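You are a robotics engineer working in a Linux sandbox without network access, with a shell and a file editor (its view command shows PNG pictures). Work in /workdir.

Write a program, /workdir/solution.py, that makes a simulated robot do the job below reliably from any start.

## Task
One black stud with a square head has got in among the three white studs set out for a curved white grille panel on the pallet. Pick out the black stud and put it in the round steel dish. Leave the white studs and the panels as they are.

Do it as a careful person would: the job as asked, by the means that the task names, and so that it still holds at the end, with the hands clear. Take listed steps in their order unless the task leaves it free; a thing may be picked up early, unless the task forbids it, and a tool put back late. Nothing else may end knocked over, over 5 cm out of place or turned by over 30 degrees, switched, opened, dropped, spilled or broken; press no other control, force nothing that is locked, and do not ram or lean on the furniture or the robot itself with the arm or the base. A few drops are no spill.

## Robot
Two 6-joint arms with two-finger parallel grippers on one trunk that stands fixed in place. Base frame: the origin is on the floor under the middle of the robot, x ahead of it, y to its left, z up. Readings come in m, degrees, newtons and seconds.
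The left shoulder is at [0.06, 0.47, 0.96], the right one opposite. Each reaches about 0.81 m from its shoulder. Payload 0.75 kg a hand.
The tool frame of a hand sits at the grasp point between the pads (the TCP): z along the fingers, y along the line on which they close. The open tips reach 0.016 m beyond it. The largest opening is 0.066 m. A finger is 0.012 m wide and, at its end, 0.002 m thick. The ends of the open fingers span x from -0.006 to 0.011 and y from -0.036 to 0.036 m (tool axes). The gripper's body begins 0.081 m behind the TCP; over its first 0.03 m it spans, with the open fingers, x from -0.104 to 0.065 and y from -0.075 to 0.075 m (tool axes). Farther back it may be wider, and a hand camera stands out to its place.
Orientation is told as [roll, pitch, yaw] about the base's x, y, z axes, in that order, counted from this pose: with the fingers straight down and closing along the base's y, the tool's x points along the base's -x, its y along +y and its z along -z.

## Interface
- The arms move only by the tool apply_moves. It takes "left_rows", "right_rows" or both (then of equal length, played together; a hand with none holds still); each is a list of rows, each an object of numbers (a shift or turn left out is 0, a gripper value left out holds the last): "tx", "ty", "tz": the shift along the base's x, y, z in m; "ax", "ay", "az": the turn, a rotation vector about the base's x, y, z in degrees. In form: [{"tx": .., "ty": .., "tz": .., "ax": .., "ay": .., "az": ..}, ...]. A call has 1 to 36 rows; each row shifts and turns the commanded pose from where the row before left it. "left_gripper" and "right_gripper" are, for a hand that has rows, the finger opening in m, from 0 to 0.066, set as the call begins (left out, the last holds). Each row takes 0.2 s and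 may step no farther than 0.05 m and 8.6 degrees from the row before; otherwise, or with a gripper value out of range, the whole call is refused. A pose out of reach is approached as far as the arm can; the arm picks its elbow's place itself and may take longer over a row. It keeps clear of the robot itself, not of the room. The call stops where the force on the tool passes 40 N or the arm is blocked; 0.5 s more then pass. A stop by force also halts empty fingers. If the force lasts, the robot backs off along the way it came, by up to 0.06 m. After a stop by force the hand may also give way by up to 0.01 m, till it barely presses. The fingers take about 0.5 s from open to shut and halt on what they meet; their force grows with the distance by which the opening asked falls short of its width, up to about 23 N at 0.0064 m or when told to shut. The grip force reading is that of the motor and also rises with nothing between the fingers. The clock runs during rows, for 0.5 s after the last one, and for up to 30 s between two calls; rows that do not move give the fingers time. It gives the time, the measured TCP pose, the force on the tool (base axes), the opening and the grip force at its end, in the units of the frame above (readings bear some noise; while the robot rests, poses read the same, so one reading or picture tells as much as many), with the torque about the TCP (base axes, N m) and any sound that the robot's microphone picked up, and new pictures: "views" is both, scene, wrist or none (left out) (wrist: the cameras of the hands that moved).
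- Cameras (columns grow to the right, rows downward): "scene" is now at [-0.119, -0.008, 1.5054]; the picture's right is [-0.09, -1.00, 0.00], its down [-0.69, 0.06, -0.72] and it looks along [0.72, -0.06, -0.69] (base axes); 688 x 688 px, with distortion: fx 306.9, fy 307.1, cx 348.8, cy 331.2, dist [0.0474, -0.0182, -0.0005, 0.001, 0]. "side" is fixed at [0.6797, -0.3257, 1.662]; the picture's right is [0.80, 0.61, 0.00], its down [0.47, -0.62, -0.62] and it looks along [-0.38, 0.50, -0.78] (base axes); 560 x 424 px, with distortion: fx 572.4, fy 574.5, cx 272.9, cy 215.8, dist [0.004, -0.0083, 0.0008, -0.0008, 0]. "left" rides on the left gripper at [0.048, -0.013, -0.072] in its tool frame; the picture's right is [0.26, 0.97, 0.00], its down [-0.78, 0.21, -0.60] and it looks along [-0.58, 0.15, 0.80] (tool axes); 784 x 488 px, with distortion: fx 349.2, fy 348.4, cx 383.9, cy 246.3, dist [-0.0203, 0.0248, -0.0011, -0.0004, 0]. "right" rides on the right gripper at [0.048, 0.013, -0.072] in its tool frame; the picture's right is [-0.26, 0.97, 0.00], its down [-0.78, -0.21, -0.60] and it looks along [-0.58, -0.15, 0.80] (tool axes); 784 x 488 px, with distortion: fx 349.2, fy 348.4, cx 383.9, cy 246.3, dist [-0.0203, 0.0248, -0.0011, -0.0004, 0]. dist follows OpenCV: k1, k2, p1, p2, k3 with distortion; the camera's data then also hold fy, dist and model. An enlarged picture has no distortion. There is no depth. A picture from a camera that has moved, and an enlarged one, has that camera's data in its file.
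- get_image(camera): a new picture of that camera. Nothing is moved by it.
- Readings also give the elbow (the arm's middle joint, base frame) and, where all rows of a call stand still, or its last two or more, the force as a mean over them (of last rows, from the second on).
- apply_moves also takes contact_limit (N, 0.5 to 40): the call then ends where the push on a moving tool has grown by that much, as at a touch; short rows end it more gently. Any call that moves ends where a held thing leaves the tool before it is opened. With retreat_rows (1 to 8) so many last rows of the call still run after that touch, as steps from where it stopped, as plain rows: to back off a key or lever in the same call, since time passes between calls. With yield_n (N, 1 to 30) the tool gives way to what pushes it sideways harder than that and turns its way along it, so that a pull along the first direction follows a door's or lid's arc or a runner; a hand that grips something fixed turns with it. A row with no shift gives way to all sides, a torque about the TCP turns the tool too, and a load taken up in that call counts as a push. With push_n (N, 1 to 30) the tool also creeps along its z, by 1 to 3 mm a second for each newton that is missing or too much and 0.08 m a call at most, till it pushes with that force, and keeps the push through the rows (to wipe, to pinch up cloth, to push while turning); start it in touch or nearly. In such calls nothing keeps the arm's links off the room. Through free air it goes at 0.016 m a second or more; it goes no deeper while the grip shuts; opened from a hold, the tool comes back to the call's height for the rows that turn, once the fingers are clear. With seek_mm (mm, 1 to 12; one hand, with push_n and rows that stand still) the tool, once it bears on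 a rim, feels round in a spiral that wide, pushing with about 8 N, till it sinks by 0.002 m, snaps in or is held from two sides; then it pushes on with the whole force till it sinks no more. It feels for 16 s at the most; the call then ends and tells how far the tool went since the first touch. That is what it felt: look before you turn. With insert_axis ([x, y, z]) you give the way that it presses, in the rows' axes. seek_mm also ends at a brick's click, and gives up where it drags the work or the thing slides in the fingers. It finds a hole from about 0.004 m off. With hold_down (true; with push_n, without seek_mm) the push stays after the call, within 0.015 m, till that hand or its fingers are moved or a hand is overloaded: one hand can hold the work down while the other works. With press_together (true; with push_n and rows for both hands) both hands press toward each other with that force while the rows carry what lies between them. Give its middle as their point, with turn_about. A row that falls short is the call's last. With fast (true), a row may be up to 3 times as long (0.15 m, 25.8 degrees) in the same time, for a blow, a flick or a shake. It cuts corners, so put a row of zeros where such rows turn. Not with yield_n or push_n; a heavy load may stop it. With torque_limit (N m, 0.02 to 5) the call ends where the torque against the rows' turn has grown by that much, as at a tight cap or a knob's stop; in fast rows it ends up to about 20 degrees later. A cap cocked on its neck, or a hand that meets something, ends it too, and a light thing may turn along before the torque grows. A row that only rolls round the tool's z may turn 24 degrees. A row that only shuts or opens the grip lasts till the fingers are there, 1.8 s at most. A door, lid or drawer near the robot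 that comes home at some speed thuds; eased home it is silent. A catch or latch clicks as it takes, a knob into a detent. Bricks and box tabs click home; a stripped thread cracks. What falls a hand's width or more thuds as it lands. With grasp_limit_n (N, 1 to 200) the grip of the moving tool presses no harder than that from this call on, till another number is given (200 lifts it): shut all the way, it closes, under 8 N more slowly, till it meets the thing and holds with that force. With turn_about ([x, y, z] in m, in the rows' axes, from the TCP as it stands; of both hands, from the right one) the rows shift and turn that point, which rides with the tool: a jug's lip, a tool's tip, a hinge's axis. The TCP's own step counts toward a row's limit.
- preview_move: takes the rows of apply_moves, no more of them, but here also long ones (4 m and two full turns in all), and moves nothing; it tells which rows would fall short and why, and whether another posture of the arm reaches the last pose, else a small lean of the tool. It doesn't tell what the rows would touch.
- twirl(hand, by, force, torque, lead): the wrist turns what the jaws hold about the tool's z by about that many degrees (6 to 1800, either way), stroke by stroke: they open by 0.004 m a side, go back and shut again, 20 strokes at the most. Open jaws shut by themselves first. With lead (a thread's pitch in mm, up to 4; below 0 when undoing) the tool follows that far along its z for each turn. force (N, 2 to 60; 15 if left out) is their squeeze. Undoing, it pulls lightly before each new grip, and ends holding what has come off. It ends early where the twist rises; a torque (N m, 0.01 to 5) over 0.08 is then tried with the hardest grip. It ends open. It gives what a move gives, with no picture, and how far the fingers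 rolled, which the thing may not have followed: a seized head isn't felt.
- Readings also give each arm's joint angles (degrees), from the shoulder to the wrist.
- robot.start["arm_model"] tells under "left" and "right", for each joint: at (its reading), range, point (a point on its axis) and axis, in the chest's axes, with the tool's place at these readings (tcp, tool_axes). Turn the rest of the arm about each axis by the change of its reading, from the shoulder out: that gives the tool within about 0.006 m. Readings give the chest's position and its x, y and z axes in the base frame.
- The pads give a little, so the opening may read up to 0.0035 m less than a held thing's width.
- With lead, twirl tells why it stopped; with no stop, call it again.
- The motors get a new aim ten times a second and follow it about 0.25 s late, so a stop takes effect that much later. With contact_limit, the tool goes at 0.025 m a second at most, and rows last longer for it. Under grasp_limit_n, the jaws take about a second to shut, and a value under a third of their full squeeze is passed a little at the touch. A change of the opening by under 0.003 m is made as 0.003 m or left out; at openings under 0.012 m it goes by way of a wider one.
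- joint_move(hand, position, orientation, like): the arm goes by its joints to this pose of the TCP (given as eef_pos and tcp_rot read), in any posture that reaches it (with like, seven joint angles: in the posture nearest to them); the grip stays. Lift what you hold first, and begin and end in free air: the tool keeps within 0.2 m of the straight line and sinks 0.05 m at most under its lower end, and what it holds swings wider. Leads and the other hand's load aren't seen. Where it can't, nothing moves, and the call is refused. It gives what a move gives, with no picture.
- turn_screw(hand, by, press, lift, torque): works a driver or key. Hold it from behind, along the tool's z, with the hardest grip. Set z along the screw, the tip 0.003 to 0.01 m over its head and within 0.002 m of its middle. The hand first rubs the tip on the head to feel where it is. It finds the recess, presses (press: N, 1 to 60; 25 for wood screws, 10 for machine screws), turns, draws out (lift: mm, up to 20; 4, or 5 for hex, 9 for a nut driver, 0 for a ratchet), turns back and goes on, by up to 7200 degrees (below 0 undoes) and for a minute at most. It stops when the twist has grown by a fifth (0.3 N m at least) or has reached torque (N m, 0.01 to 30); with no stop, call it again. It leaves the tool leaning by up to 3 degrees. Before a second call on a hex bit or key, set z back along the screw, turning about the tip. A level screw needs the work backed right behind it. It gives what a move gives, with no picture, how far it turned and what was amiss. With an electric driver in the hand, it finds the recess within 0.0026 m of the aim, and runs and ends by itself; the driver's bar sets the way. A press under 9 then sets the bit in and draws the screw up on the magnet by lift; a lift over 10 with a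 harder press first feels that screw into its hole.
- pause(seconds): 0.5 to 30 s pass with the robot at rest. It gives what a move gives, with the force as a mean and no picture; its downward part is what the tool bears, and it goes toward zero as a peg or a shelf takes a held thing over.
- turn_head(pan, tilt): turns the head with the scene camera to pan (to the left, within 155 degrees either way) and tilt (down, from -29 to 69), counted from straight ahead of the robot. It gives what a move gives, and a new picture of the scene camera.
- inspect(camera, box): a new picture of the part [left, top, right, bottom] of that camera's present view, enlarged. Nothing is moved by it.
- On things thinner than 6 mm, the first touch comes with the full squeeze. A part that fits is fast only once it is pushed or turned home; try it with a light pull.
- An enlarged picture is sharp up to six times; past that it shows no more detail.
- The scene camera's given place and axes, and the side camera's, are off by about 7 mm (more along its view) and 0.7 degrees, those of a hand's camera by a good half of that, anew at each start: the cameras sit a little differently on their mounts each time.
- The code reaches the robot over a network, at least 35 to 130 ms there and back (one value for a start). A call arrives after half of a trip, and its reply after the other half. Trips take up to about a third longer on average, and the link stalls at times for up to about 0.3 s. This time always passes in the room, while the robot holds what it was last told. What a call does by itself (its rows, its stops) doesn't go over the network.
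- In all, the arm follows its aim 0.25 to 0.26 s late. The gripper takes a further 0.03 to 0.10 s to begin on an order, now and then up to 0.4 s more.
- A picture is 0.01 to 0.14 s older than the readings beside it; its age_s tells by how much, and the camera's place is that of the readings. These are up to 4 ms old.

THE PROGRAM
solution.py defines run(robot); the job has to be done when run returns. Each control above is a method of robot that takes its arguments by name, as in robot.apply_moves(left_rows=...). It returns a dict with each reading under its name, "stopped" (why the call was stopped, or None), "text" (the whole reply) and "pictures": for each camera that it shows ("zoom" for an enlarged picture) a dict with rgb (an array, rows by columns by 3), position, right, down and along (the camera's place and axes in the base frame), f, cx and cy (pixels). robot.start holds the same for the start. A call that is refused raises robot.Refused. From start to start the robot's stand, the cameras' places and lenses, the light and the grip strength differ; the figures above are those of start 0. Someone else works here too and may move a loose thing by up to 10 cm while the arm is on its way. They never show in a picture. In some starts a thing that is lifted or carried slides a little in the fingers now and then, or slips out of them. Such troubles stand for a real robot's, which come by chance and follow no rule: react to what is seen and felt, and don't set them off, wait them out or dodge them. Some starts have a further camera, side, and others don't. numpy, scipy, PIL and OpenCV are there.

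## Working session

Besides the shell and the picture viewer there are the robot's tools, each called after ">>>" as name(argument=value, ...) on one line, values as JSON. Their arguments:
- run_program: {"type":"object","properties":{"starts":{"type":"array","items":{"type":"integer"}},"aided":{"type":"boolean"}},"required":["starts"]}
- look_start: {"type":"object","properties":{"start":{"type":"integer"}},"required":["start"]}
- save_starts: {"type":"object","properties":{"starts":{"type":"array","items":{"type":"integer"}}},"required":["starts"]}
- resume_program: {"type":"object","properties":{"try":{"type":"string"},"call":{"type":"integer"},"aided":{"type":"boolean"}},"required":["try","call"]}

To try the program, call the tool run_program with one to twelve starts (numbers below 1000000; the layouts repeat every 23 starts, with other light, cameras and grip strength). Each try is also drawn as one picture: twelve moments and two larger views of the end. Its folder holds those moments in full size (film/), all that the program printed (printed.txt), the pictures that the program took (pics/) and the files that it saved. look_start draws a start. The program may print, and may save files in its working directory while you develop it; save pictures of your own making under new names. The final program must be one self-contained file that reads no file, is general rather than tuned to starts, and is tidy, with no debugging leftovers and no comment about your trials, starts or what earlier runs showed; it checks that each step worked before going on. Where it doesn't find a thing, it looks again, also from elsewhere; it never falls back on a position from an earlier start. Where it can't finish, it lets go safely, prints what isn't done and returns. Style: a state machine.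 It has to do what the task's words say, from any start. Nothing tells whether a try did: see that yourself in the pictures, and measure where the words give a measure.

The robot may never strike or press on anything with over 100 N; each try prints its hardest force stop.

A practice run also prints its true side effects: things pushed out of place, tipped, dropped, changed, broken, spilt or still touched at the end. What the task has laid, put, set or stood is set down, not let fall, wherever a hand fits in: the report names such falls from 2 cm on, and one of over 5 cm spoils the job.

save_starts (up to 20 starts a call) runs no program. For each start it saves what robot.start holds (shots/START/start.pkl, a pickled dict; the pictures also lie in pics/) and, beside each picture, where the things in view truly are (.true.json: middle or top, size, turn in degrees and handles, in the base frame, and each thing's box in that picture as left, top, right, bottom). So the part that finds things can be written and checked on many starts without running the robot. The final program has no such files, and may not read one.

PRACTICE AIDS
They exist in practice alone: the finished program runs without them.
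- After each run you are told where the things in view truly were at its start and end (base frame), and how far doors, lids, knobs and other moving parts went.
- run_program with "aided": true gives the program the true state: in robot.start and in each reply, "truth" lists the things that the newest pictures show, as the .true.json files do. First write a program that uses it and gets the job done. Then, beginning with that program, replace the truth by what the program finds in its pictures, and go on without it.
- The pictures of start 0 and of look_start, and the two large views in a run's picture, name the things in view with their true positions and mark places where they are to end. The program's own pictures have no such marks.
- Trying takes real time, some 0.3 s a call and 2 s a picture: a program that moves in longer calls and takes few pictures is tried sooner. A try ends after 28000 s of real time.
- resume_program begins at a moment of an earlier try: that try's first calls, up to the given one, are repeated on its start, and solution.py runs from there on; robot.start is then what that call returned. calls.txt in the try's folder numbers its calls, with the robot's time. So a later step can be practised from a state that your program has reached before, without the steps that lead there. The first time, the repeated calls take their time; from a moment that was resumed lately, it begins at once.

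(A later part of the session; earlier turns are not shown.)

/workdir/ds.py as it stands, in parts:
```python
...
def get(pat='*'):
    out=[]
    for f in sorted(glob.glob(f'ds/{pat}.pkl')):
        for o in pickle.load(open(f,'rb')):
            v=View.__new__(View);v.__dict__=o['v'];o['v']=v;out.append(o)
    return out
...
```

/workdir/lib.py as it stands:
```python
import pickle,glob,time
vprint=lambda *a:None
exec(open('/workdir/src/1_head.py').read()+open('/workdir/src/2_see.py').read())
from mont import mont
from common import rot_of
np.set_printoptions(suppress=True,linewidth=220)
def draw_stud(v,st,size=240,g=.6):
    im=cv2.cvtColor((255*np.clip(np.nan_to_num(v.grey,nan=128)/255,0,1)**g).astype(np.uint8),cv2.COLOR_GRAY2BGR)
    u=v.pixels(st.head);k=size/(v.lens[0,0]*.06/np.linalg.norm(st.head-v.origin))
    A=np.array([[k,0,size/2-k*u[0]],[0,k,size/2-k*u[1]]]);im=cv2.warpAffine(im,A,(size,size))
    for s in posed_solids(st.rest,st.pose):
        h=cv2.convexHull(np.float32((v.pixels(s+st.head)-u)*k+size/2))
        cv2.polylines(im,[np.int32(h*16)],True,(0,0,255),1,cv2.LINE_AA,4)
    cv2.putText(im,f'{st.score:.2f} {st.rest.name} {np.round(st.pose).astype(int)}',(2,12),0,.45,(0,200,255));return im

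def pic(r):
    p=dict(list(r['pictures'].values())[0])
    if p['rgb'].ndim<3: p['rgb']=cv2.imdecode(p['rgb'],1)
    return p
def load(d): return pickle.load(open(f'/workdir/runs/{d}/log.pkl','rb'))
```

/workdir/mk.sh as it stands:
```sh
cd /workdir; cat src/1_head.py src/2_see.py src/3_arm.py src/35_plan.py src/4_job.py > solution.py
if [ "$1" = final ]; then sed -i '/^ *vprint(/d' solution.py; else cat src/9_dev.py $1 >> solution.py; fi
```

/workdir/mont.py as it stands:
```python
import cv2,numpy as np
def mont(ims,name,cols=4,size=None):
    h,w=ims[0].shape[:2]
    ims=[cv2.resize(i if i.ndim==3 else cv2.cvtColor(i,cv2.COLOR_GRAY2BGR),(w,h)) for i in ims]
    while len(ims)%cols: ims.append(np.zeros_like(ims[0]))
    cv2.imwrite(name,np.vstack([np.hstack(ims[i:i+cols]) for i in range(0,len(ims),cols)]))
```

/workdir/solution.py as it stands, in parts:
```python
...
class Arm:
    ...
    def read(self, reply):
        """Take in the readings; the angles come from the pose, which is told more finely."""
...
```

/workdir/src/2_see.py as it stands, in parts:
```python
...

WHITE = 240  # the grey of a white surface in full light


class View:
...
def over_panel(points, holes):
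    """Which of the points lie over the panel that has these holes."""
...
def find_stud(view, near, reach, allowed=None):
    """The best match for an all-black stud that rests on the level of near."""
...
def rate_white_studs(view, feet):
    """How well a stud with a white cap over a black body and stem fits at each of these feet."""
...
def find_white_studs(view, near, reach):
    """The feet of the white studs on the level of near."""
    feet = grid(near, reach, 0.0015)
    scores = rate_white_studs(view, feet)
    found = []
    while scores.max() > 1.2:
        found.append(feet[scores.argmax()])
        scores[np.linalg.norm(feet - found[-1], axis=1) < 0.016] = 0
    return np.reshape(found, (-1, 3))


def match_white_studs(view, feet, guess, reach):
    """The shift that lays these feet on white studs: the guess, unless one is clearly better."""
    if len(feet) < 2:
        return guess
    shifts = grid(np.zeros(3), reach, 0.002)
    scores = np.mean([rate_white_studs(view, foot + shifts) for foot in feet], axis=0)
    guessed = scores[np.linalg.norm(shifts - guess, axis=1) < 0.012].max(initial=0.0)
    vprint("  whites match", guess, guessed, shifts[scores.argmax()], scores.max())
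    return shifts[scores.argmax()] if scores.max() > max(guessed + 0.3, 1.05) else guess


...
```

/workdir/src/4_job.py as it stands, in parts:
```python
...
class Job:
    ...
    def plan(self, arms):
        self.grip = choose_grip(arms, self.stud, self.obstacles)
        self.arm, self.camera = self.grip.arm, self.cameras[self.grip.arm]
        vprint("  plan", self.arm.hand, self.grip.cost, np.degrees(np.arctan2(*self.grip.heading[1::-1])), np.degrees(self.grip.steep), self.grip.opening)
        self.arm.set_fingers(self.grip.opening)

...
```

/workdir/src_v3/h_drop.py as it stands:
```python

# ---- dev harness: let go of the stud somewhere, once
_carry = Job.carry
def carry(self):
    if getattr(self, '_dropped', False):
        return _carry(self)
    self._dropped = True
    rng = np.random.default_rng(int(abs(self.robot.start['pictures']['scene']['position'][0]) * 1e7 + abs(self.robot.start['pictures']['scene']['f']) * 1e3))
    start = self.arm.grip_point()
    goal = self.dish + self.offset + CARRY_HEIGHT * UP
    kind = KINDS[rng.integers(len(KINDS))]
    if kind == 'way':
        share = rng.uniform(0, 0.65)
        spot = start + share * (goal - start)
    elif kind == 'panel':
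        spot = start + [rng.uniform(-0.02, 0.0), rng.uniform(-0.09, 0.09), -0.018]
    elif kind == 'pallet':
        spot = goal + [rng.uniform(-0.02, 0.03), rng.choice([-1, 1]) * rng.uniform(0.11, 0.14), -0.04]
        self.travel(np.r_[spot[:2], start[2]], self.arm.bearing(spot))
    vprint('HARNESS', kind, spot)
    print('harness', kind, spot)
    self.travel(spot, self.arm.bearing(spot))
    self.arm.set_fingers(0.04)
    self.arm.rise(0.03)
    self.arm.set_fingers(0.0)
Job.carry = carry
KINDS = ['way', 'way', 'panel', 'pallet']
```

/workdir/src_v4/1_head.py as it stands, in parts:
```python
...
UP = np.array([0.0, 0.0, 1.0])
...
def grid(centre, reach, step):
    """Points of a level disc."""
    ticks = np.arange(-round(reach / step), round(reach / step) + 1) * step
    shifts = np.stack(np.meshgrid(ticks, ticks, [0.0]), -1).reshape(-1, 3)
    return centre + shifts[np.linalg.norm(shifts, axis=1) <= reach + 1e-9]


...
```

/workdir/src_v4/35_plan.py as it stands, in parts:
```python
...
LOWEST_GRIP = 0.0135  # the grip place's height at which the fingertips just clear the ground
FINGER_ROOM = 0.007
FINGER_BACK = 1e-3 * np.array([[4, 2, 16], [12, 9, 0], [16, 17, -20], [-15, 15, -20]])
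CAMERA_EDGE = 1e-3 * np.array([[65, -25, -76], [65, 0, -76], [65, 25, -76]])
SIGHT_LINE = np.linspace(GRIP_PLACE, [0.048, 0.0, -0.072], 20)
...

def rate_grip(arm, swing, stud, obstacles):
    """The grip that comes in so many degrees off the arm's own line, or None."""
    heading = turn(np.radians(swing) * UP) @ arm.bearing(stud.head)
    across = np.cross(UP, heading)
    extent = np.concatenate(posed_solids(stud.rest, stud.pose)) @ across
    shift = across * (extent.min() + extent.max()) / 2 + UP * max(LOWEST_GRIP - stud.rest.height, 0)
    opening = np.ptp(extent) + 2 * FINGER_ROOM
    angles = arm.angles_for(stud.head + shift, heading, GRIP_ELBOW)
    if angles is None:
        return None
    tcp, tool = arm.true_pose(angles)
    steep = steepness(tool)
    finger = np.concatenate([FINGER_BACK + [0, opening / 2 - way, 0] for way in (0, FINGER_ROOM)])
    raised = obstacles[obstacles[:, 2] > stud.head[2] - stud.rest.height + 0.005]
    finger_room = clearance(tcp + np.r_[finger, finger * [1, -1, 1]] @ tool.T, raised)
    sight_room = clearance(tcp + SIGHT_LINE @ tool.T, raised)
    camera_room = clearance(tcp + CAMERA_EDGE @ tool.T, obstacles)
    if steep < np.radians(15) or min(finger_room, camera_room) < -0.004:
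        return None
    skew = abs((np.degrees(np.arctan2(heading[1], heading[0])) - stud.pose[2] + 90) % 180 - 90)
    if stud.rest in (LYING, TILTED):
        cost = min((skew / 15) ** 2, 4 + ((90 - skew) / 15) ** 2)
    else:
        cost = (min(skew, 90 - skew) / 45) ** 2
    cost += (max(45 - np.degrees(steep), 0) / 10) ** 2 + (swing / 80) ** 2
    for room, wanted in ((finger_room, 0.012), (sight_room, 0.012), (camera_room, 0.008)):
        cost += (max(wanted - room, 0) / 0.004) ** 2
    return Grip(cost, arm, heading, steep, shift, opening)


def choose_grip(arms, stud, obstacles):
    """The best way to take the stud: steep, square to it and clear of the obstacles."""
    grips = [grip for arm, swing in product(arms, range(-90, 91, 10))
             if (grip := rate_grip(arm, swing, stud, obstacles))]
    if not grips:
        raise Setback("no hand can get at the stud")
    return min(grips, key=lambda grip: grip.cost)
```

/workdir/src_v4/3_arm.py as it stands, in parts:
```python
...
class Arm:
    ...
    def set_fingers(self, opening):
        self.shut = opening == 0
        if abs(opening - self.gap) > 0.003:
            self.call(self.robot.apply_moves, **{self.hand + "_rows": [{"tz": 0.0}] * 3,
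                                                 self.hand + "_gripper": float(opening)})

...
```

```bash
cd /workdir && sh mk.sh src/h_drop.py && python -c "import ast;ast.parse(open('solution.py').read())"
```

```text
(no output)
```

>>> run_program(starts=[86,87,88,89,90,91,92,93], aided=true)

```text
start 86: the program ran to its end; ended at 102 s after 82 calls; force stops 2, the hardest at 40 N; side effects: none; picture: runs/029_start86/film.png
truly, at the start (base frame, m): grille stud middle [0.663, -0.003, 0.974], turned -90.0 degrees; steel parts dish middle [0.48, 0.03, 0.941], turned -90.0 degrees; left-hand grille panel middle [0.608, 0.029, 0.953], turned -90.0 degrees
truly, at the end (base frame, m): grille stud middle [0.498, 0.022, 0.943], turned -131.0 degrees; steel parts dish middle [0.48, 0.03, 0.941], turned -90.0 degrees
harness panel
Setback in carry: the fingers hold nothing
Done: the black stud is in the dish.

start 87: the program ran to its end; ended at 100 s after 76 calls; force stops 0; side effects: none; picture: runs/029_start87/film.png
truly, at the start (base frame, m): grille stud middle [0.663, -0.003, 0.974], turned -90.0 degrees; steel parts dish middle [0.48, 0.03, 0.941], turned -90.0 degrees; left-hand grille panel middle [0.608, 0.029, 0.953], turned -90.0 degrees
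truly, at the end (base frame, m): grille stud middle [0.489, 0.043, 0.943], turned -38.0 degrees; steel parts dish middle [0.48, 0.03, 0.941], turned -90.0 degrees
harness way
Setback in carry: the fingers hold nothing
Done: the black stud is in the dish.

start 88: the program ran to its end; ended at 121 s after 89 calls; force stops 0; side effects: none; picture: runs/029_start88/film.png
truly, at the start (base frame, m): grille stud middle [0.663, -0.003, 0.974], turned -90.0 degrees; steel parts dish middle [0.48, 0.03, 0.941], turned -90.0 degrees; left-hand grille panel middle [0.608, 0.029, 0.953], turned -90.0 degrees
truly, at the end (base frame, m): grille stud middle [0.499, 0.014, 0.943], turned -76.0 degrees; steel parts dish middle [0.48, 0.03, 0.941], turned -90.0 degrees
harness way
Setback in carry: the fingers hold nothing
Setback in approach: the stud is no longer where it was
Done: the black stud is in the dish.

start 89: the program ran to its end; ended at 98 s after 80 calls; force stops 0; side effects: none; picture: runs/029_start89/film.png
truly, at the start (base frame, m): grille stud middle [0.663, -0.003, 0.974], turned -90.0 degrees; steel parts dish middle [0.48, 0.03, 0.941], turned -90.0 degrees; left-hand grille panel middle [0.608, 0.029, 0.953], turned -90.0 degrees
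truly, at the end (base frame, m): grille stud middle [0.477, 0.038, 0.943], turned -23.0 degrees; steel parts dish middle [0.48, 0.03, 0.941], turned -90.0 degrees
harness panel
Setback in carry: the fingers hold nothing
Done: the black stud is in the dish.

start 90: the program ran to its end; ended at 105 s after 81 calls; force stops 0; side effects: none; picture: runs/029_start90/film.png
truly, at the start (base frame, m): grille stud middle [0.663, -0.003, 0.974], turned -90.0 degrees; steel parts dish middle [0.48, 0.03, 0.941], turned -90.0 degrees; left-hand grille panel middle [0.608, 0.029, 0.953], turned -90.0 degrees
truly, at the end (base frame, m): grille stud middle [0.492, 0.031, 0.943], turned -38.0 degrees; steel parts dish middle [0.48, 0.03, 0.941], turned -90.0 degrees
harness panel
Setback in carry: the fingers hold nothing
Done: the black stud is in the dish.

start 91: the program ran to its end; ended at 125 s after 89 calls; force stops 0; side effects: none; picture: runs/029_start91/film.png
truly, at the start (base frame, m): grille stud middle [0.663, -0.003, 0.974], turned -90.0 degrees; steel parts dish middle [0.48, 0.03, 0.941], turned -90.0 degrees; left-hand grille panel middle [0.608, 0.029, 0.953], turned -90.0 degrees
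truly, at the end (base frame, m): grille stud middle [0.49, 0.027, 0.943], turned 27.0 degrees; steel parts dish middle [0.48, 0.03, 0.941], turned -90.0 degrees
harness panel
Setback in carry: the fingers hold nothing
Setback in approach: the stud is no longer where it was
Done: the black stud is in the dish.

start 92: the program ran to its end; ended at 127 s after 91 calls; force stops 3, the hardest at 40 N; side effects: none; picture: runs/029_start92/film.png
truly, at the start (base frame, m): grille stud middle [0.613, -0.003, 0.974], turned -90.0 degrees; steel parts dish middle [0.43, 0.03, 0.941], turned -90.0 degrees; left-hand grille panel middle [0.558, 0.029, 0.953], turned -90.0 degrees; grille stud middle [0.651, -0.027, 0.974], turned -90.0 degrees; grille stud middle [0.653, 0.001, 0.974], turned -90.0 degrees; grille stud middle [0.654, 0.029, 0.974], turned -90.0 degrees
truly, at the end (base frame, m): grille stud middle [0.427, 0.038, 0.943], turned -139.0 degrees; steel parts dish middle [0.43, 0.03, 0.941], turned -90.0 degrees
harness way
Setback in carry: the fingers hold nothing
Setback in approach: the stud is no longer where it was
Done: the black stud is in the dish.

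start 93: the program ran to its end; ended at 105 s after 78 calls; force stops 1, the hardest at 40 N; side effects: white stud tipped; white stud was pushed out of place; white stud was to be left alone; picture: runs/029_start93/film.png
truly, at the start (base frame, m): grille stud middle [0.663, 0.047, 0.974], turned -90.0 degrees; steel parts dish middle [0.48, 0.08, 0.941], turned -90.0 degrees; left-hand grille panel middle [0.608, 0.079, 0.953], turned -90.0 degrees
truly, at the end (base frame, m): grille stud middle [0.483, 0.112, 0.943], turned 91.0 degrees; steel parts dish middle [0.48, 0.08, 0.941], turned -90.0 degrees
harness panel
Setback in carry: the fingers hold nothing
Done: the black stud is in the dish.
```

```bash
cd /workdir && for s in 93 88 91 92; do echo == $s; sed -n '/HARNESS/,$p' runs/029_start$s/verbose.txt | grep -v "^    [0-9]\|  look\|dish [0-9]\|STATE [crsl]" | sed "s/, ('steel.*//" | cut -c1-140 | awk '/STATE take/{n++} n<1' | tail -n 24; done; cat > v1.py <<'E'
import cv2,glob,numpy as np,sys
d=sys.argv[1];fs=sorted(glob.glob(d+'/pics/*_zoom.png'));a=int(sys.argv[2])
ims=[]
for f in fs[a:a+12]:
    im=cv2.resize(cv2.imread(f),(380,380),interpolation=cv2.INTER_AREA);cv2.putText(im,f[-12:-9],(5,370),0,.8,(0,255,255),2);ims.append(im)
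from mont import mont
mont(ims,'v1.png',4)
E
python v1.py runs/029_start93 8
```

```text
== 93
HARNESS panel [0.6601 0.0549 0.9935]
      truth [('grille', [0.663, 0.047, 0.991], 2, -126.0)
      truth [('grille', [0.682, 0.044, 0.969], 90, -69.0)
SETBACK carry: the fingers hold nothing
  studs <0.62 [0.6806 0.0492 0.9772] lying [ 0.  90.  22.5]>
  whites [ 0.0153  0.034   0.0138 -0.023 ]
  plan left 19.7434 -23.9715 31.0449 0.044
  sight <0.54 [0.6827 0.0513 0.9742] lying [ 0.  90.  15.5]>
  whites match [-0.0012  0.0018  0.    ] 1.3366222 [0. 0. 0.] 1.3366222
  plan left 16.4128 -23.9087 31.3388 0.0425
STATE approach
  follow <0.52 [0.6856 0.0517 0.9706] lying [ 0.  90.  20.5]> [ 8.9698  4.2447 59.0434]
  follow <0.41 [0.6957 0.0511 0.965 ] lying [ 0.  90.  36.5]> [ 6.5845  4.6249 38.4028]
STATE align
  follow <0.52 [0.6967 0.0542 0.969 ] lying [ 0.  90.  26.5]> [-3.1272  2.9095 -1.6096]
== 88
      truth [('grille', [0.659, -0.002, 0.974], 0, -50.0)
SETBACK carry: the fingers hold nothing
  studs <0.70 [ 0.6416 -0.009   0.9943] standing [ 0.  0. 34.]>
  whites [ 0.0406 -0.0242  0.0421  0.0298  0.0376  0.0013]
  plan right 2.1239 38.3043 30.9479 0.0338
  sight <0.72 [0.6546 0.0006 0.9827] standing [ 0.  0. 36.]>
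  whites match [0.0001 0.001  0.    ] 1.2311846 [ 0.002 -0.002  0.   ] 1.2311846
  plan right 2.3884 38.3589 30.0564 0.0333
STATE approach
      truth [('grille', [0.658, 0.009, 0.975], 0, -51.0)
      truth [('grille', [0.656, 0.028, 0.974], 0, -51.0)
  follow <-0.72 [ 0.6646 -0.0044  0.9801] standing [ 0.  0. 33.]> [  8.432  -12.9064  59.1886]
SETBACK approach: the stud is no longer where it was
  studs <0.69 [0.6383 0.0203 0.9943] standing [ 0.   0.  32.5]>
  whites [ 0.0439 -0.0535  0.0454  0.0005  0.0409 -0.028 ]
  plan left 0.646 -36.6649 38.4303 0.0375
  sight <0.69 [0.6597 0.0311 0.9787] standing [ 0.   0.  40.5]>
  whites match [0.0084 0.0012 0.    ] 1.2007107 [ 0.01  -0.002  0.   ] 1.2007107
  plan left 1.6581 -36.2039 32.467 0.0361
STATE approach
  follow <0.73 [0.6617 0.0334 0.973 ] standing [ 0.   0.  38.5]> [ 5.7403  3.9348 54.425 ]
  follow <0.68 [0.6634 0.0337 0.9704] standing [ 0.   0.  40.5]> [ 6.0958  3.9992 28.8467]
STATE align
  follow <0.62 [0.6642 0.0351 0.9697] standing [ 0.   0.  40.5]> [1.0677 1.4775 0.3808]
== 91
      truth [('grille', [0.65, 0.009, 0.996], 3, -43.0)
      truth [('grille', [0.656, 0.032, 0.969], 90, -39.0)
SETBACK carry: the fingers hold nothing
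  studs <0.72 [0.6413 0.0317 0.9861] lying [ 0. 90. 53.]>
  whites [ 0.0412 -0.0615  0.0427 -0.0075  0.0382 -0.036 ]
  plan left 4.3254 -35.9125 39.3417 0.0432
  sight <0.69 [0.6559 0.0386 0.9758] lying [ 0. 90. 53.]>
  whites match [-0.0005  0.0005  0.    ] 1.5305926 [0.006 0.    0.   ] 1.5305926
  plan left 4.3408 -35.9038 39.2082 0.0432
STATE approach
      truth [('grille', [0.662, 0.002, 0.969], 90, -40.0)
  follow <-1.49 [0.6596 0.0267 0.9745] lying [ 0. 90. 64.]> [ 0.0526 -4.6046 65.4162]
SETBACK approach: the stud is no longer where it was
  studs <0.68 [0.647  0.002  0.9861] lying [ 0. 90. 53.]>
  whites [ 0.0355 -0.0318  0.037   0.0222  0.0325 -0.0063  0.042  -0.0045]
  plan left 6.2365 -37.4694 31.6524 0.0431
  sight <0.83 [0.6623 0.01   0.976 ] lying [ 0. 90. 53.]>
  whites match [0.0007 0.0011 0.    ] 1.2923343 [0.002 0.    0.   ] 1.2923343
  plan left 6.3608 -37.3712 31.3512 0.0431
STATE approach
  follow <0.80 [0.6632 0.011  0.9746] lying [ 0. 90. 53.]> [10.1697  2.2167 55.1241]
  follow <0.68 [0.6636 0.0116 0.9744] lying [ 0. 90. 53.]> [ 5.8805  3.7362 26.5812]
STATE align
  follow <0.55 [0.6646 0.0137 0.9733] lying [ 0. 90. 61.]> [3.9666 2.8458 1.846 ]
== 92
      truth [('grille', [0.577, 0.013, 0.969], 90, -100.0)
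SETBACK carry: the fingers hold nothing
  studs <0.88 [0.5695 0.0145 0.9764] lying [  0.  90. 169.]>
  whites [ 0.08    0.0138  0.077  -0.0402  0.0755 -0.0147]
  plan left 0.1495 -12.4092 49.6958 0.0328
  sight <0.88 [0.5671 0.0081 0.9737] lying [  0.  90. 169.]>
  whites match [ 0.0028 -0.0012  0.    ] 1.1571027 [ 0.008 -0.002  0.   ] 1.1571027
  plan left 0.1484 -12.3254 49.7889 0.0328
STATE approach
      truth [('grille', [0.578, 0.016, 0.969], 90, -100.0)
      truth [('grille', [0.602, 0.066, 0.969], 84, -87.0)
  follow <-2.44 [0.5694 0.0134 0.9732] lying [  0.  90. 172.]> [-10.2959   7.2543  54.3748]
SETBACK approach: the stud is no longer where it was
  studs <0.82 [0.5929 0.0656 0.9764] lying [  0.  90. 183.]>
  whites [ 0.0566 -0.0373  0.0536 -0.0913  0.0521 -0.0658]
  plan left 0.2525 2.2509 49.7111 0.0327
  sight <0.62 [0.5908 0.0598 0.9736] lying [  0.  90. 186.]>
  whites match [0.0003 0.0006 0.    ] 1.2281063 [0.004 0.    0.   ] 1.2281063
  plan left 0.3106 2.3071 49.8599 0.0331
STATE approach
  follow <0.66 [0.5906 0.0598 0.9741] lying [  0.  90. 186.]> [-4.4103  3.2717 56.7821]
  follow <0.78 [0.5903 0.0598 0.9736] lying [  0.  90. 183.]> [-2.5214 -0.7238 26.215 ]
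STATE align
  follow <0.77 [0.5899 0.0601 0.973 ] lying [  0.  90. 188.]> [3.3132 1.9854 3.2432]
```

View /workdir/v1.png

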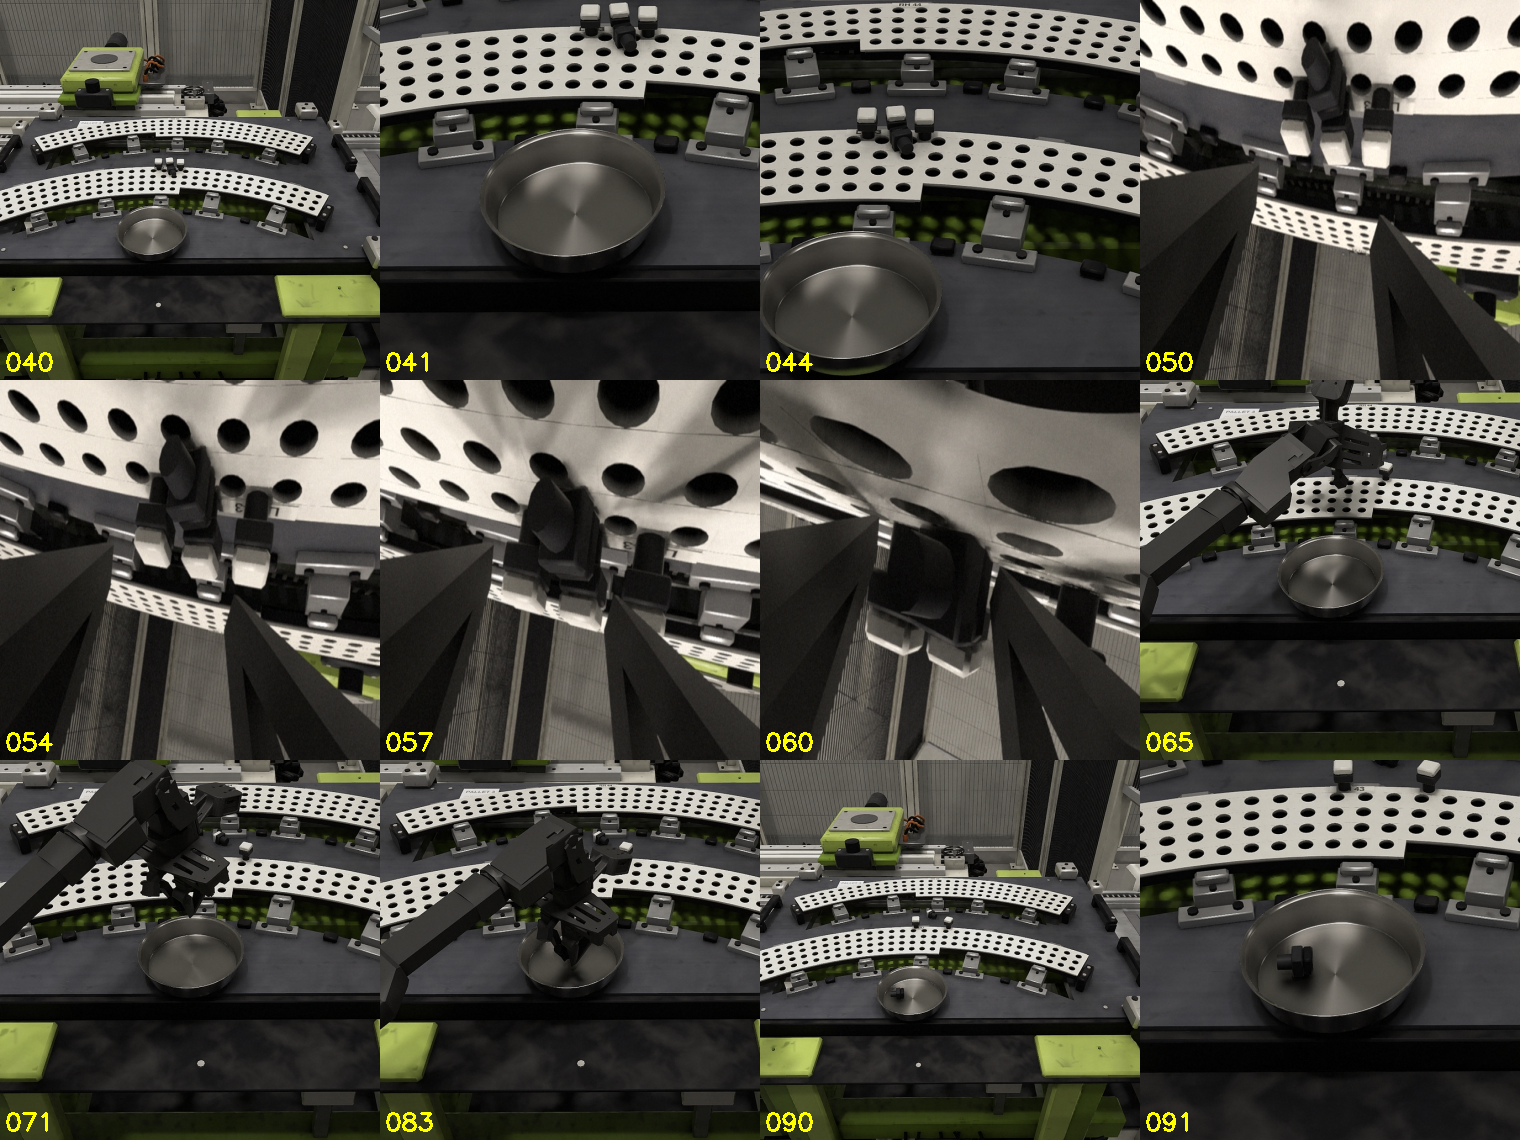

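```bash
cd /workdir && python ds.py 028 029 && cat > d5.py <<'E'
from ds import *
W=np.array([(0.654,0.029),(0.653,0.001),(0.651,-0.027)])-[0.558,0.029]
import os
cache=pickle.load(open('d5.pkl','rb')) if os.path.exists('d5.pkl') else {}
T=[];F=[]
for o in get('02[0-9]*'):
    if o['kind']!='head' or o['i']>12: continue
    v=o['v'];c=np.array(o['tr']['centre']);key=(o['d'],o['i'])
    if key not in cache:
        pan=next((t for n,k,r in load(o['d']) for t in r.get('truth',[]) if 'left-hand' in t['name']),None)
        st=find_stud(v,np.r_[c[:2],o['level']],0.04)
        cache[key]=(pan['centre'],st.head,st.score)
    pc,head,sc=cache[key]
    if sc<.4: continue
    true=W+pc[:2]-c[:2]+head[:2]
    feet=grid(np.r_[head[:2],o['level']],0.12,0.0015)
    s=rate_white_studs(v,feet)
    d=np.linalg.norm(feet[:,None,:2]-true,axis=2)
    far=(d.min(1)>0.016)&(np.linalg.norm((feet-head)[:,:2],axis=1)>0.021)&(s>0.3)
    idx=np.where(far)[0]; idx=idx[over_panel(feet[idx],o['holes'])]
    T.append([s[d[:,k]<0.008].max() for k in range(3)]);j=idx[s[idx].argmax()] if len(idx) else None
    F.append((round(float(s[j]),2),tuple(np.round((feet[j]-head)[:2]*1e3))) if j is not None else (0,()))
pickle.dump(cache,open('d5.pkl','wb'))
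T=np.array(T);print(len(T));print(np.round(np.percentile(T,[0,5,25,50,100],axis=0),2));print([(a,tuple(map(int,b))) for a,b in sorted(F)[::-1][:25]])
E
python d5.py
```

```text
134
[[1.36 1.   1.26]
 [1.4  1.07 1.48]
 [1.46 1.12 1.55]
 [1.5  1.2  1.59]
 [1.61 1.4  1.65]]
[(0.96, (22, -6)), (0.96, (22, -6)), (0.96, (-54, -42)), (0.96, (-55, -44)), (0.95, (22, -6)), (0.94, (-55, -42)), (0.92, (-54, -42)), (0.92, (-55, -44)), (0.91, (22, -6)), (0.91, (22, -6)), (0.91, (21, -6)), (0.9, (24, 3)), (0.9, (24, 3)), (0.9, (22, -6)), (0.9, (21, 4)), (0.89, (24, 3)), (0.89, (24, 3)), (0.89, (21, -6)), (0.88, (24, 3)), (0.88, (24, 3)), (0.88, (24, 3)), (0.88, (-54, -42)), (0.87, (24, 8)), (0.87, (24, 5)), (0.87, (24, 5))]
```

```bash
cd /workdir && sed -e "s/ or o\['i'\]>12/ or o['i']<=12/" -e "s/get('02\[0-9\]\*')/get('02[0-9]*')+get('01[68]*')/" -e "s/j=idx/j=idx/" d5.py > d6.py && sed -i "s/tuple(np.round((feet\[j\]-head)\[:2\]\*1e3)))/tuple(np.round((feet[j]-head)[:2]*1e3))+(int(o['d'][:3]),int(o['d'][9:]),))/" d6.py && python d6.py
```

```text
Traceback (most recent call last):
  File "/workdir/d6.py", line 21, in <module>
    T.append([s[d[:,k]<0.008].max() for k in range(3)]);j=idx[s[idx].argmax()] if len(idx) else None
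              ~~~~~~~~~~~~~~~~~~~^^
ValueError: zero-size array to reduction operation maximum which has no identity
```

```bash
cd /workdir && sed -i "s/<0.008\].max()/<0.008].max(initial=0)/" d6.py && python d6.py
```

```text
113
[[0.   0.81 0.  ]
 [1.18 0.85 0.  ]
 [1.42 1.34 1.51]
 [1.51 1.5  1.56]
 [1.77 1.66 1.81]]
[(1.07, (-15, 15, 23, 77)), (0.96, (30, 5, 29, 86)), (0.96, (30, -6, 21, 55)), (0.96, (-18, -16, 29, 91)), (0.94, (-62, -36, 16, 21)), (0.93, (-62, -38, 16, 21)), (0.92, (-62, -36, 16, 21)), (0.91, (-62, -38, 16, 21)), (0.91, (-62, -38, 16, 21)), (0.9, (-62, -36, 16, 21)), (0.9, (-62, -36, 16, 21)), (0.89, (-62, -36, 16, 21)), (0.88, (27, 3, 21, 60)), (0.87, (-58, -29, 23, 75)), (0.86, (30, -5, 29, 86)), (0.86, (-64, -100, 22, 69)), (0.84, (27, 28, 29, 88)), (0.84, (-34, -98, 21, 61)), (0.83, (16, 56, 21, 54)), (0.83, (-27, 60, 21, 58)), (0.83, (-72, -30, 23, 78)), (0.82, (31, -45, 29, 91)), (0.82, (24, 3, 16, 28)), (0.82, (-13, -60, 29, 92)), (0.82, (-13, -60, 29, 92))]
```

```bash
cd /workdir && cp -r src src_v5 && python - <<'E'
p='/workdir/src/2_see.py';s=open(p).read()
s=s.replace("while scores.max() > 1.2:","while scores.max() > WHITE_STUD_FOUND:")
s=s.replace("max(guessed + 0.3, 1.05)","max(guessed + 0.3, WHITE_STUD_FOUND)")
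s=s.replace('''WHITE = 240  # the grey of a white surface in full light
''','''WHITE = 240  # the grey of a white surface in full light
WHITE_STUD_FOUND = 1.08  # the least score of a white stud
''')
open(p,'w').write(s)
p='/workdir/src/35_plan.py';s=open(p).read()
s=s.replace('''FINGER_ROOM = 0.007
''','''FINGER_ROOM = 0.007
SHORT_GRIP = 0.006  # how far the fingers may stay back from something close behind the stud
''')
s=s.replace('''def rate_grip(arm, swing, stud, obstacles):
    """The grip that comes in so many degrees off the arm's own line, or None."""''','''def rate_grip(arm, swing, short, stud, obstacles):
    """The grip that comes in so many degrees off the arm's line and stays so short, or None."""''')
s=s.replace('''    shift = across * (extent.min() + extent.max()) / 2 + UP * max(LOWEST_GRIP - stud.rest.height, 0)
''','''    shift = (across * (extent.min() + extent.max()) / 2 - short * heading
             + UP * max(LOWEST_GRIP - stud.rest.height, 0))
''')
s=s.replace('''    cost += (max(45 - np.degrees(steep), 0) / 10) ** 2 + (swing / 80) ** 2
''','''    cost += (max(45 - np.degrees(steep), 0) / 10) ** 2 + (swing / 80) ** 2 + (short / 0.003) ** 2
''')
s=s.replace('''    grips = [grip for arm, swing in product(arms, range(-90, 91, 10))
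             if (grip := rate_grip(arm, swing, stud, obstacles))]''','''    grips = [grip for arm, swing, short in product(arms, range(-90, 91, 10), (0, SHORT_GRIP))
             if (grip := rate_grip(arm, swing, short, stud, obstacles))]''')
open(p,'w').write(s)
p='/workdir/src/4_job.py';s=open(p).read()
s=s.replace("self.grip.opening)\n        self.arm.set_fingers(self.grip.opening)","self.grip.opening, 'short', -self.grip.shift @ self.grip.heading)\n        self.arm.set_fingers(self.grip.opening)")
open(p,'w').write(s)
E
sh mk.sh; grep -n "^    [0-9]\|STATE\|SETBACK" runs/029_start93/verbose.txt | sed -n '/take/,/survey/p' | cut -c1-70 | head -24; sed -n 24,40p runs/029_start93/calls.txt | tr '\n' ';'; grep -n "HARNESS\|SETBACK" runs/021_start54/verbose.txt runs/023_start73/verbose.txt
```

```text
32:STATE take
33:    23 apply l t 34.3 [0.661, 0.0543, 0.9846] [36.9, 55.0, 0.0, 29.
35:STATE lift
36:    24 joint l t 35.2 [0.6606, 0.0548, 1.0138] [36.9, 53.0, 0.0, 29
38:STATE carry
40:    25 joint l t 36.2 [0.6603, 0.0571, 1.0029] [34.4, 53.6, 0.0, 28
42:    26 apply l t 38.2 [0.6594, 0.0568, 1.0046] [34.3, 53.6, 0.0, 28
44:    27 joint l t 39.1 [0.6581, 0.0581, 1.0375] [34.3, 51.3, 0.0, 27
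45:    28 apply l t 40.5 [0.6581, 0.058, 1.0388] [34.3, 51.2, 0.0, 27.
46:SETBACK carry: the fingers hold nothing
47:STATE recover
48:STATE clear_view
49:    29 apply l t 41.9 [0.6588, 0.0578, 1.043] [34.3, 51.0, 0.0, 28.
50:    30 joint l t 42.8 [0.6447, 0.0676, 1.1547] [34.2, 43.7, 0.0, 25
51:    31 joint l t 44.6 [0.2495, 0.3373, 1.6602] [33.4, -12.6, 0.0, 2
52:    32 joint l t 46.5 [0.3713, 0.4134, 1.3734] [9.8, -10.5, 0.0, 45
53:STATE survey
80:STATE take
81:    52 apply l t 77.1 [0.6923, 0.0503, 0.9743] [36.2, 58.5, 0.0, 30
83:STATE lift
84:    53 joint l t 78.2 [0.6927, 0.0502, 1.0036] [36.2, 56.6, 0.0, 30
86:    54 joint l t 79.1 [0.69, 0.052, 1.0525] [36.2, 53.4, 0.0, 29.2,
88:STATE carry
91:    56 joint l t 80.9 [0.6394, 0.0596, 1.0562] [36.8, 48.9, 0.0, 27
24 35.2 s joint_move;25 36.2 s joint_move;26 38.2 s apply_moves;27 39.1 s joint_move;28 40.5 s apply_moves;29 41.9 s apply_moves;30 42.8 s joint_move;31 44.6 s joint_move;32 46.5 s joint_move;33 47.5 s turn_head;34 47.7 s inspect;35 53.1 s inspect;36 54.3 s turn_head;37 54.4 s inspect;38 65.2 s apply_moves;39 66.4 s joint_move;40 68.3 s joint_move;runs/021_start54/verbose.txt:45:HARNESS way [ 0.658  -0.004   1.0091]
runs/021_start54/verbose.txt:52:SETBACK carry: the fingers hold nothing
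runs/023_start73/verbose.txt:45:HARNESS [0.6627 0.07   1.0116]
runs/023_start73/verbose.txt:50:SETBACK carry: harness
```

>>> resume_program(try="029_start93", call=32, aided=true)

```text
start 93: the program ran to its end; ended at 98 s after 40 calls; force stops 0; side effects: white stud tipped; white stud tipped; white stud was pushed out of place; white stud was pushed out of place; picture: runs/030_start93/film.png
truly, at the start (base frame, m): grille stud middle [0.663, 0.047, 0.974], turned -90.0 degrees; steel parts dish middle [0.48, 0.08, 0.941], turned -90.0 degrees; left-hand grille panel middle [0.608, 0.079, 0.953], turned -90.0 degrees
truly, at the end (base frame, m): grille stud middle [0.481, 0.09, 0.943], turned -143.0 degrees; steel parts dish middle [0.48, 0.08, 0.941], turned -90.0 degrees
Done: the black stud is in the dish.
```

```bash
cd /workdir && cat runs/030_start93/verbose.txt | sed "s/, ('steel.*//" | cut -c1-150 | head -48; python v1.py runs/030_start93 0
```

```text
STATE clear_view
STATE survey
      truth [('grille', [0.682, 0.044, 0.969], 90, -69.0)
  dish 0.5913 [0.4779 0.0835 0.9678]
  in dish 0.7278393
STATE search_panel
  studs <0.63 [0.6807 0.0492 0.9771] lying [ 0.  90.  22.5]>
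  whites [ 0.0135 -0.021   0.0165  0.0315]
STATE reach
  plan left 16.7492 -14.1275 30.6048 0.0418 short 0.006
    7 apply l t 64.2 [0.3741, 0.4137, 1.3692] [9.8, -10.4, 0.0, 45.7, 0.6, 99.7, -0.6] F 17 gap 0.0422 
    8 joint l t 65.4 [0.3074, 0.4259, 1.4732] [9.1, -12.7, 0.0, 27.5, 1.3, 99.5, -0.8] F 9 gap 0.0422 
    9 joint l t 67.3 [0.6126, 0.0648, 1.0612] [41.9, 48.0, 0.0, 26.5, -22.3, 63.6, 30.3] F 18 gap 0.0422 
STATE sight
  look 1 [-5.9914  2.8517  8.0771] 9 [ 1.0028 -2.429   0.    ] 0.9654
  sight <0.46 [0.6794 0.0512 0.9747] lying [ 0.  90.  14.5]>
  whites match [-0.0013  0.002   0.    ] 1.4605546 [-0.002  0.002  0.   ] 1.4605546
  plan left 14.1791 -14.0565 30.3679 0.0397 short 0.006
STATE approach
    12 joint l t 70.5 [0.6348, 0.058, 1.0259] [41.0, 51.9, 0.0, 27.1, -23.3, 56.8, 32.2] F 20 gap 0.0422 
  look 2 [-5.2894  2.7991  8.5541] 7 [ 0.8163 -1.9242  0.    ] 0.9621
  follow <0.43 [0.6863 0.0532 0.9714] lying [ 0.  90.  16.5]> [ 7.8869  6.1699 60.7106]
    15 joint l t 72.4 [0.6585, 0.0572, 1.0048] [39.9, 54.7, 0.0, 28.1, -26.5, 48.9, 34.9] F 7 gap 0.0422 
  look 3 [-4.5873  2.7465  8.874 ] 6 [ 1.0781 -1.6723  0.    ] 0.9605
  follow <0.47 [0.6824 0.0546 0.9698] lying [ 0.  90.  24.5]> [12.2254  1.7427 26.1998]
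STATE align
    18 joint l t 74.4 [0.673, 0.055, 0.981] [39.5, 57.3, 0.0, 29.5, -30.9, 42.9, 39.4] F 6 gap 0.0422 
  look 4 [-4.607   2.5861  8.8478] False [ 1.0781 -1.6723  0.    ] 0.9605
  follow <0.46 [0.6823 0.0542 0.9681] lying [ 0.  90.  46.5]> [ 2.8011 -0.1679  1.2422]
STATE take
    21 apply l t 76.6 [0.6735, 0.0548, 0.9775] [39.5, 57.6, 0.0, 29.4, -30.8, 42.7, 39.2] F 22 gap 0.0116 
      truth [('grille', [0.688, 0.042, 0.972], 83, -101.0)
STATE lift
    22 joint l t 77.5 [0.6712, 0.0562, 1.0523] [39.4, 52.3, 0.0, 28.7, -30.7, 42.0, 39.1] F 7 gap 0.0116 
      truth [('grille', [0.686, 0.043, 1.049], 77, -100.0)
STATE carry
  head dish 0.6095 [0.4779 0.0825 0.9678]
    24 joint l t 79.2 [0.6067, 0.0641, 1.0523] [39.2, 47.3, 0.0, 27.1, -10.0, 64.6, 16.9] F 12 gap 0.0116 
      truth [('grille', [0.62, 0.053, 1.04], 99, -114.0)
    25 joint l t 80.4 [0.5449, 0.0777, 1.0477] [39.3, 45.5, 0.0, 25.0, -1.1, 84.2, 6.6] F 8 gap 0.0116 
      truth [('grille', [0.555, 0.069, 1.03], 116, -128.0)
    26 joint l t 81.5 [0.4782, 0.0839, 1.0483] [41.9, 43.5, 0.0, 25.5, 2.4, 99.6, -0.3] F 17 gap 0.0116 
      truth [('grille', [0.484, 0.077, 1.027], 130, -141.0)
      truth [('grille', [0.484, 0.077, 1.028], 130, -141.0)
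  head dish 0.581 [0.4769 0.0825 0.9678]
STATE lower
    28 joint l t 82.9 [0.48, 0.0831, 0.9788] [41.9, 49.6, 0.0, 27.1, 2.3, 99.8, -0.5] F 4 gap 0.0116 
      truth [('grille', [0.484, 0.078, 0.957], 138, -143.0)
```

View /workdir/v1.png

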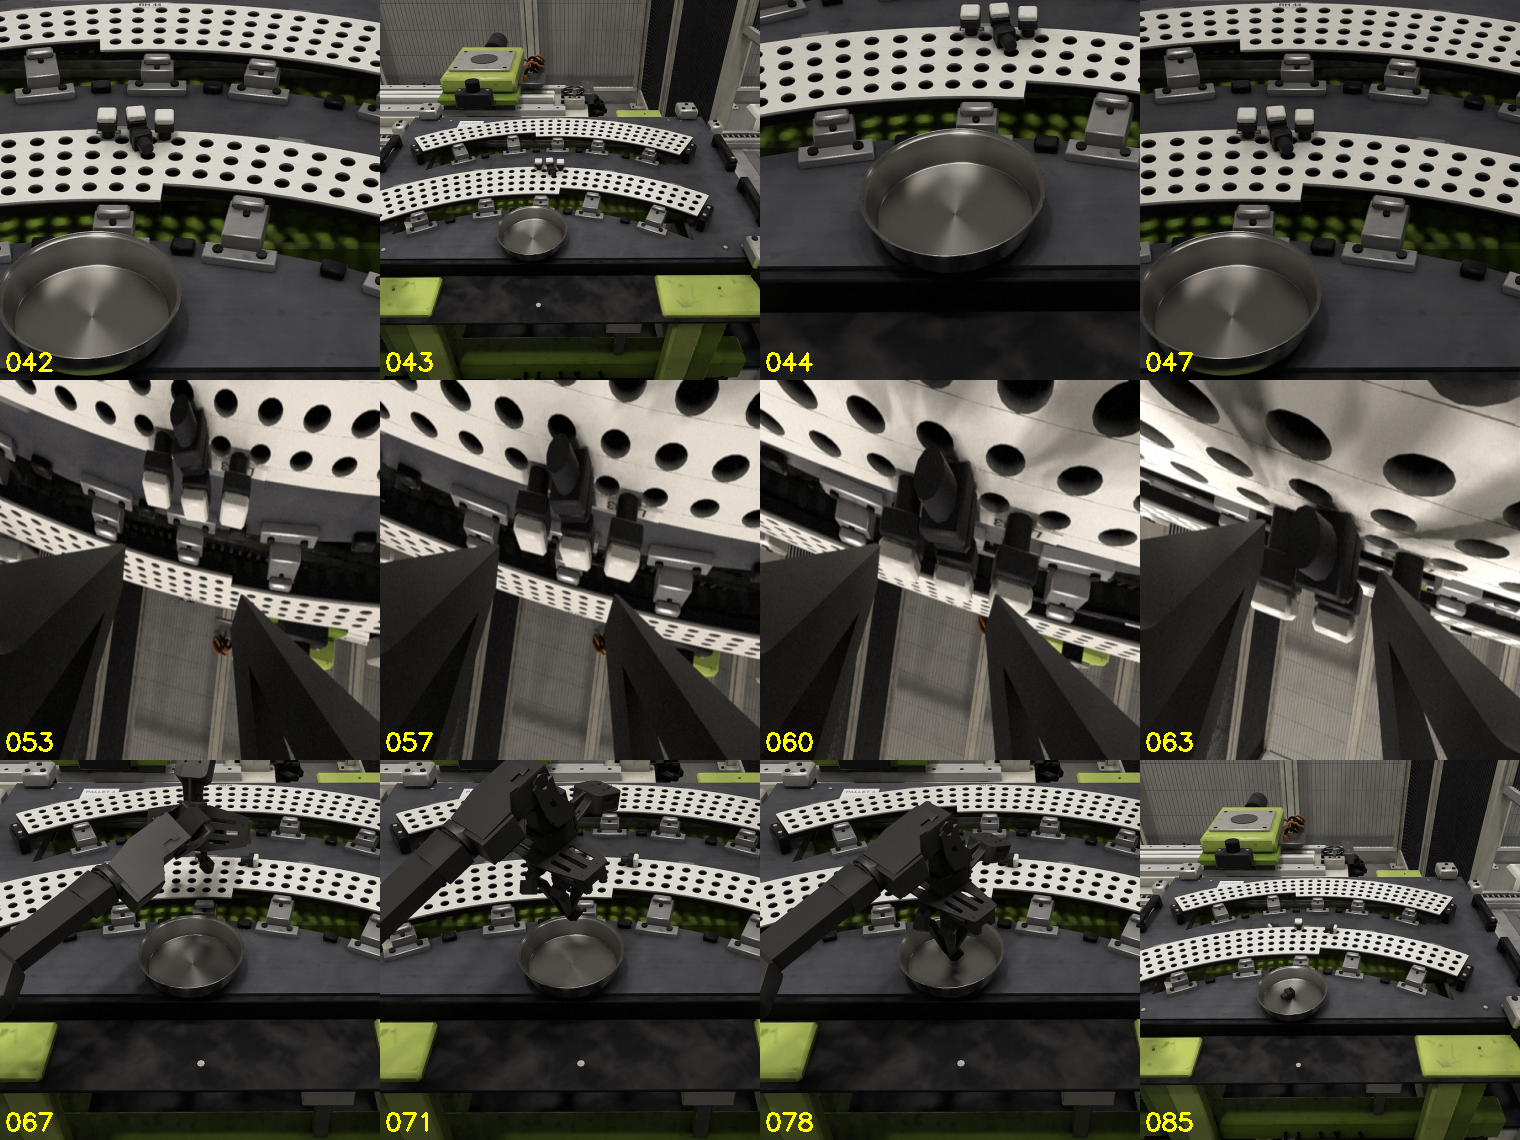

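```bash
cd /workdir && cp src_v5/35_plan.py src_v5/4_job.py src/ && diff -r src src_v5; sh mk.sh final && awk 'length>100{print FILENAME": "FNR": "length}' solution.py; grep -n "vprint\|truth\|pickle\|open(\|harness\|SHORT" solution.py; python -c "import solution" && cp solution.py final_v6.py && md5sum solution.py
```

```text
diff -r src/2_see.py src_v5/2_see.py
5d4
< WHITE_STUD_FOUND = 1.08  # the least score of a white stud
333c332
<     while scores.max() > WHITE_STUD_FOUND:
---
>     while scores.max() > 1.2:
347c346
<     return shifts[scores.argmax()] if scores.max() > max(guessed + 0.3, WHITE_STUD_FOUND) else guess
---
>     return shifts[scores.argmax()] if scores.max() > max(guessed + 0.3, 1.05) else guess
2239c8e0f5f38b5122dc3bdbb7bcf8e4  solution.py
```

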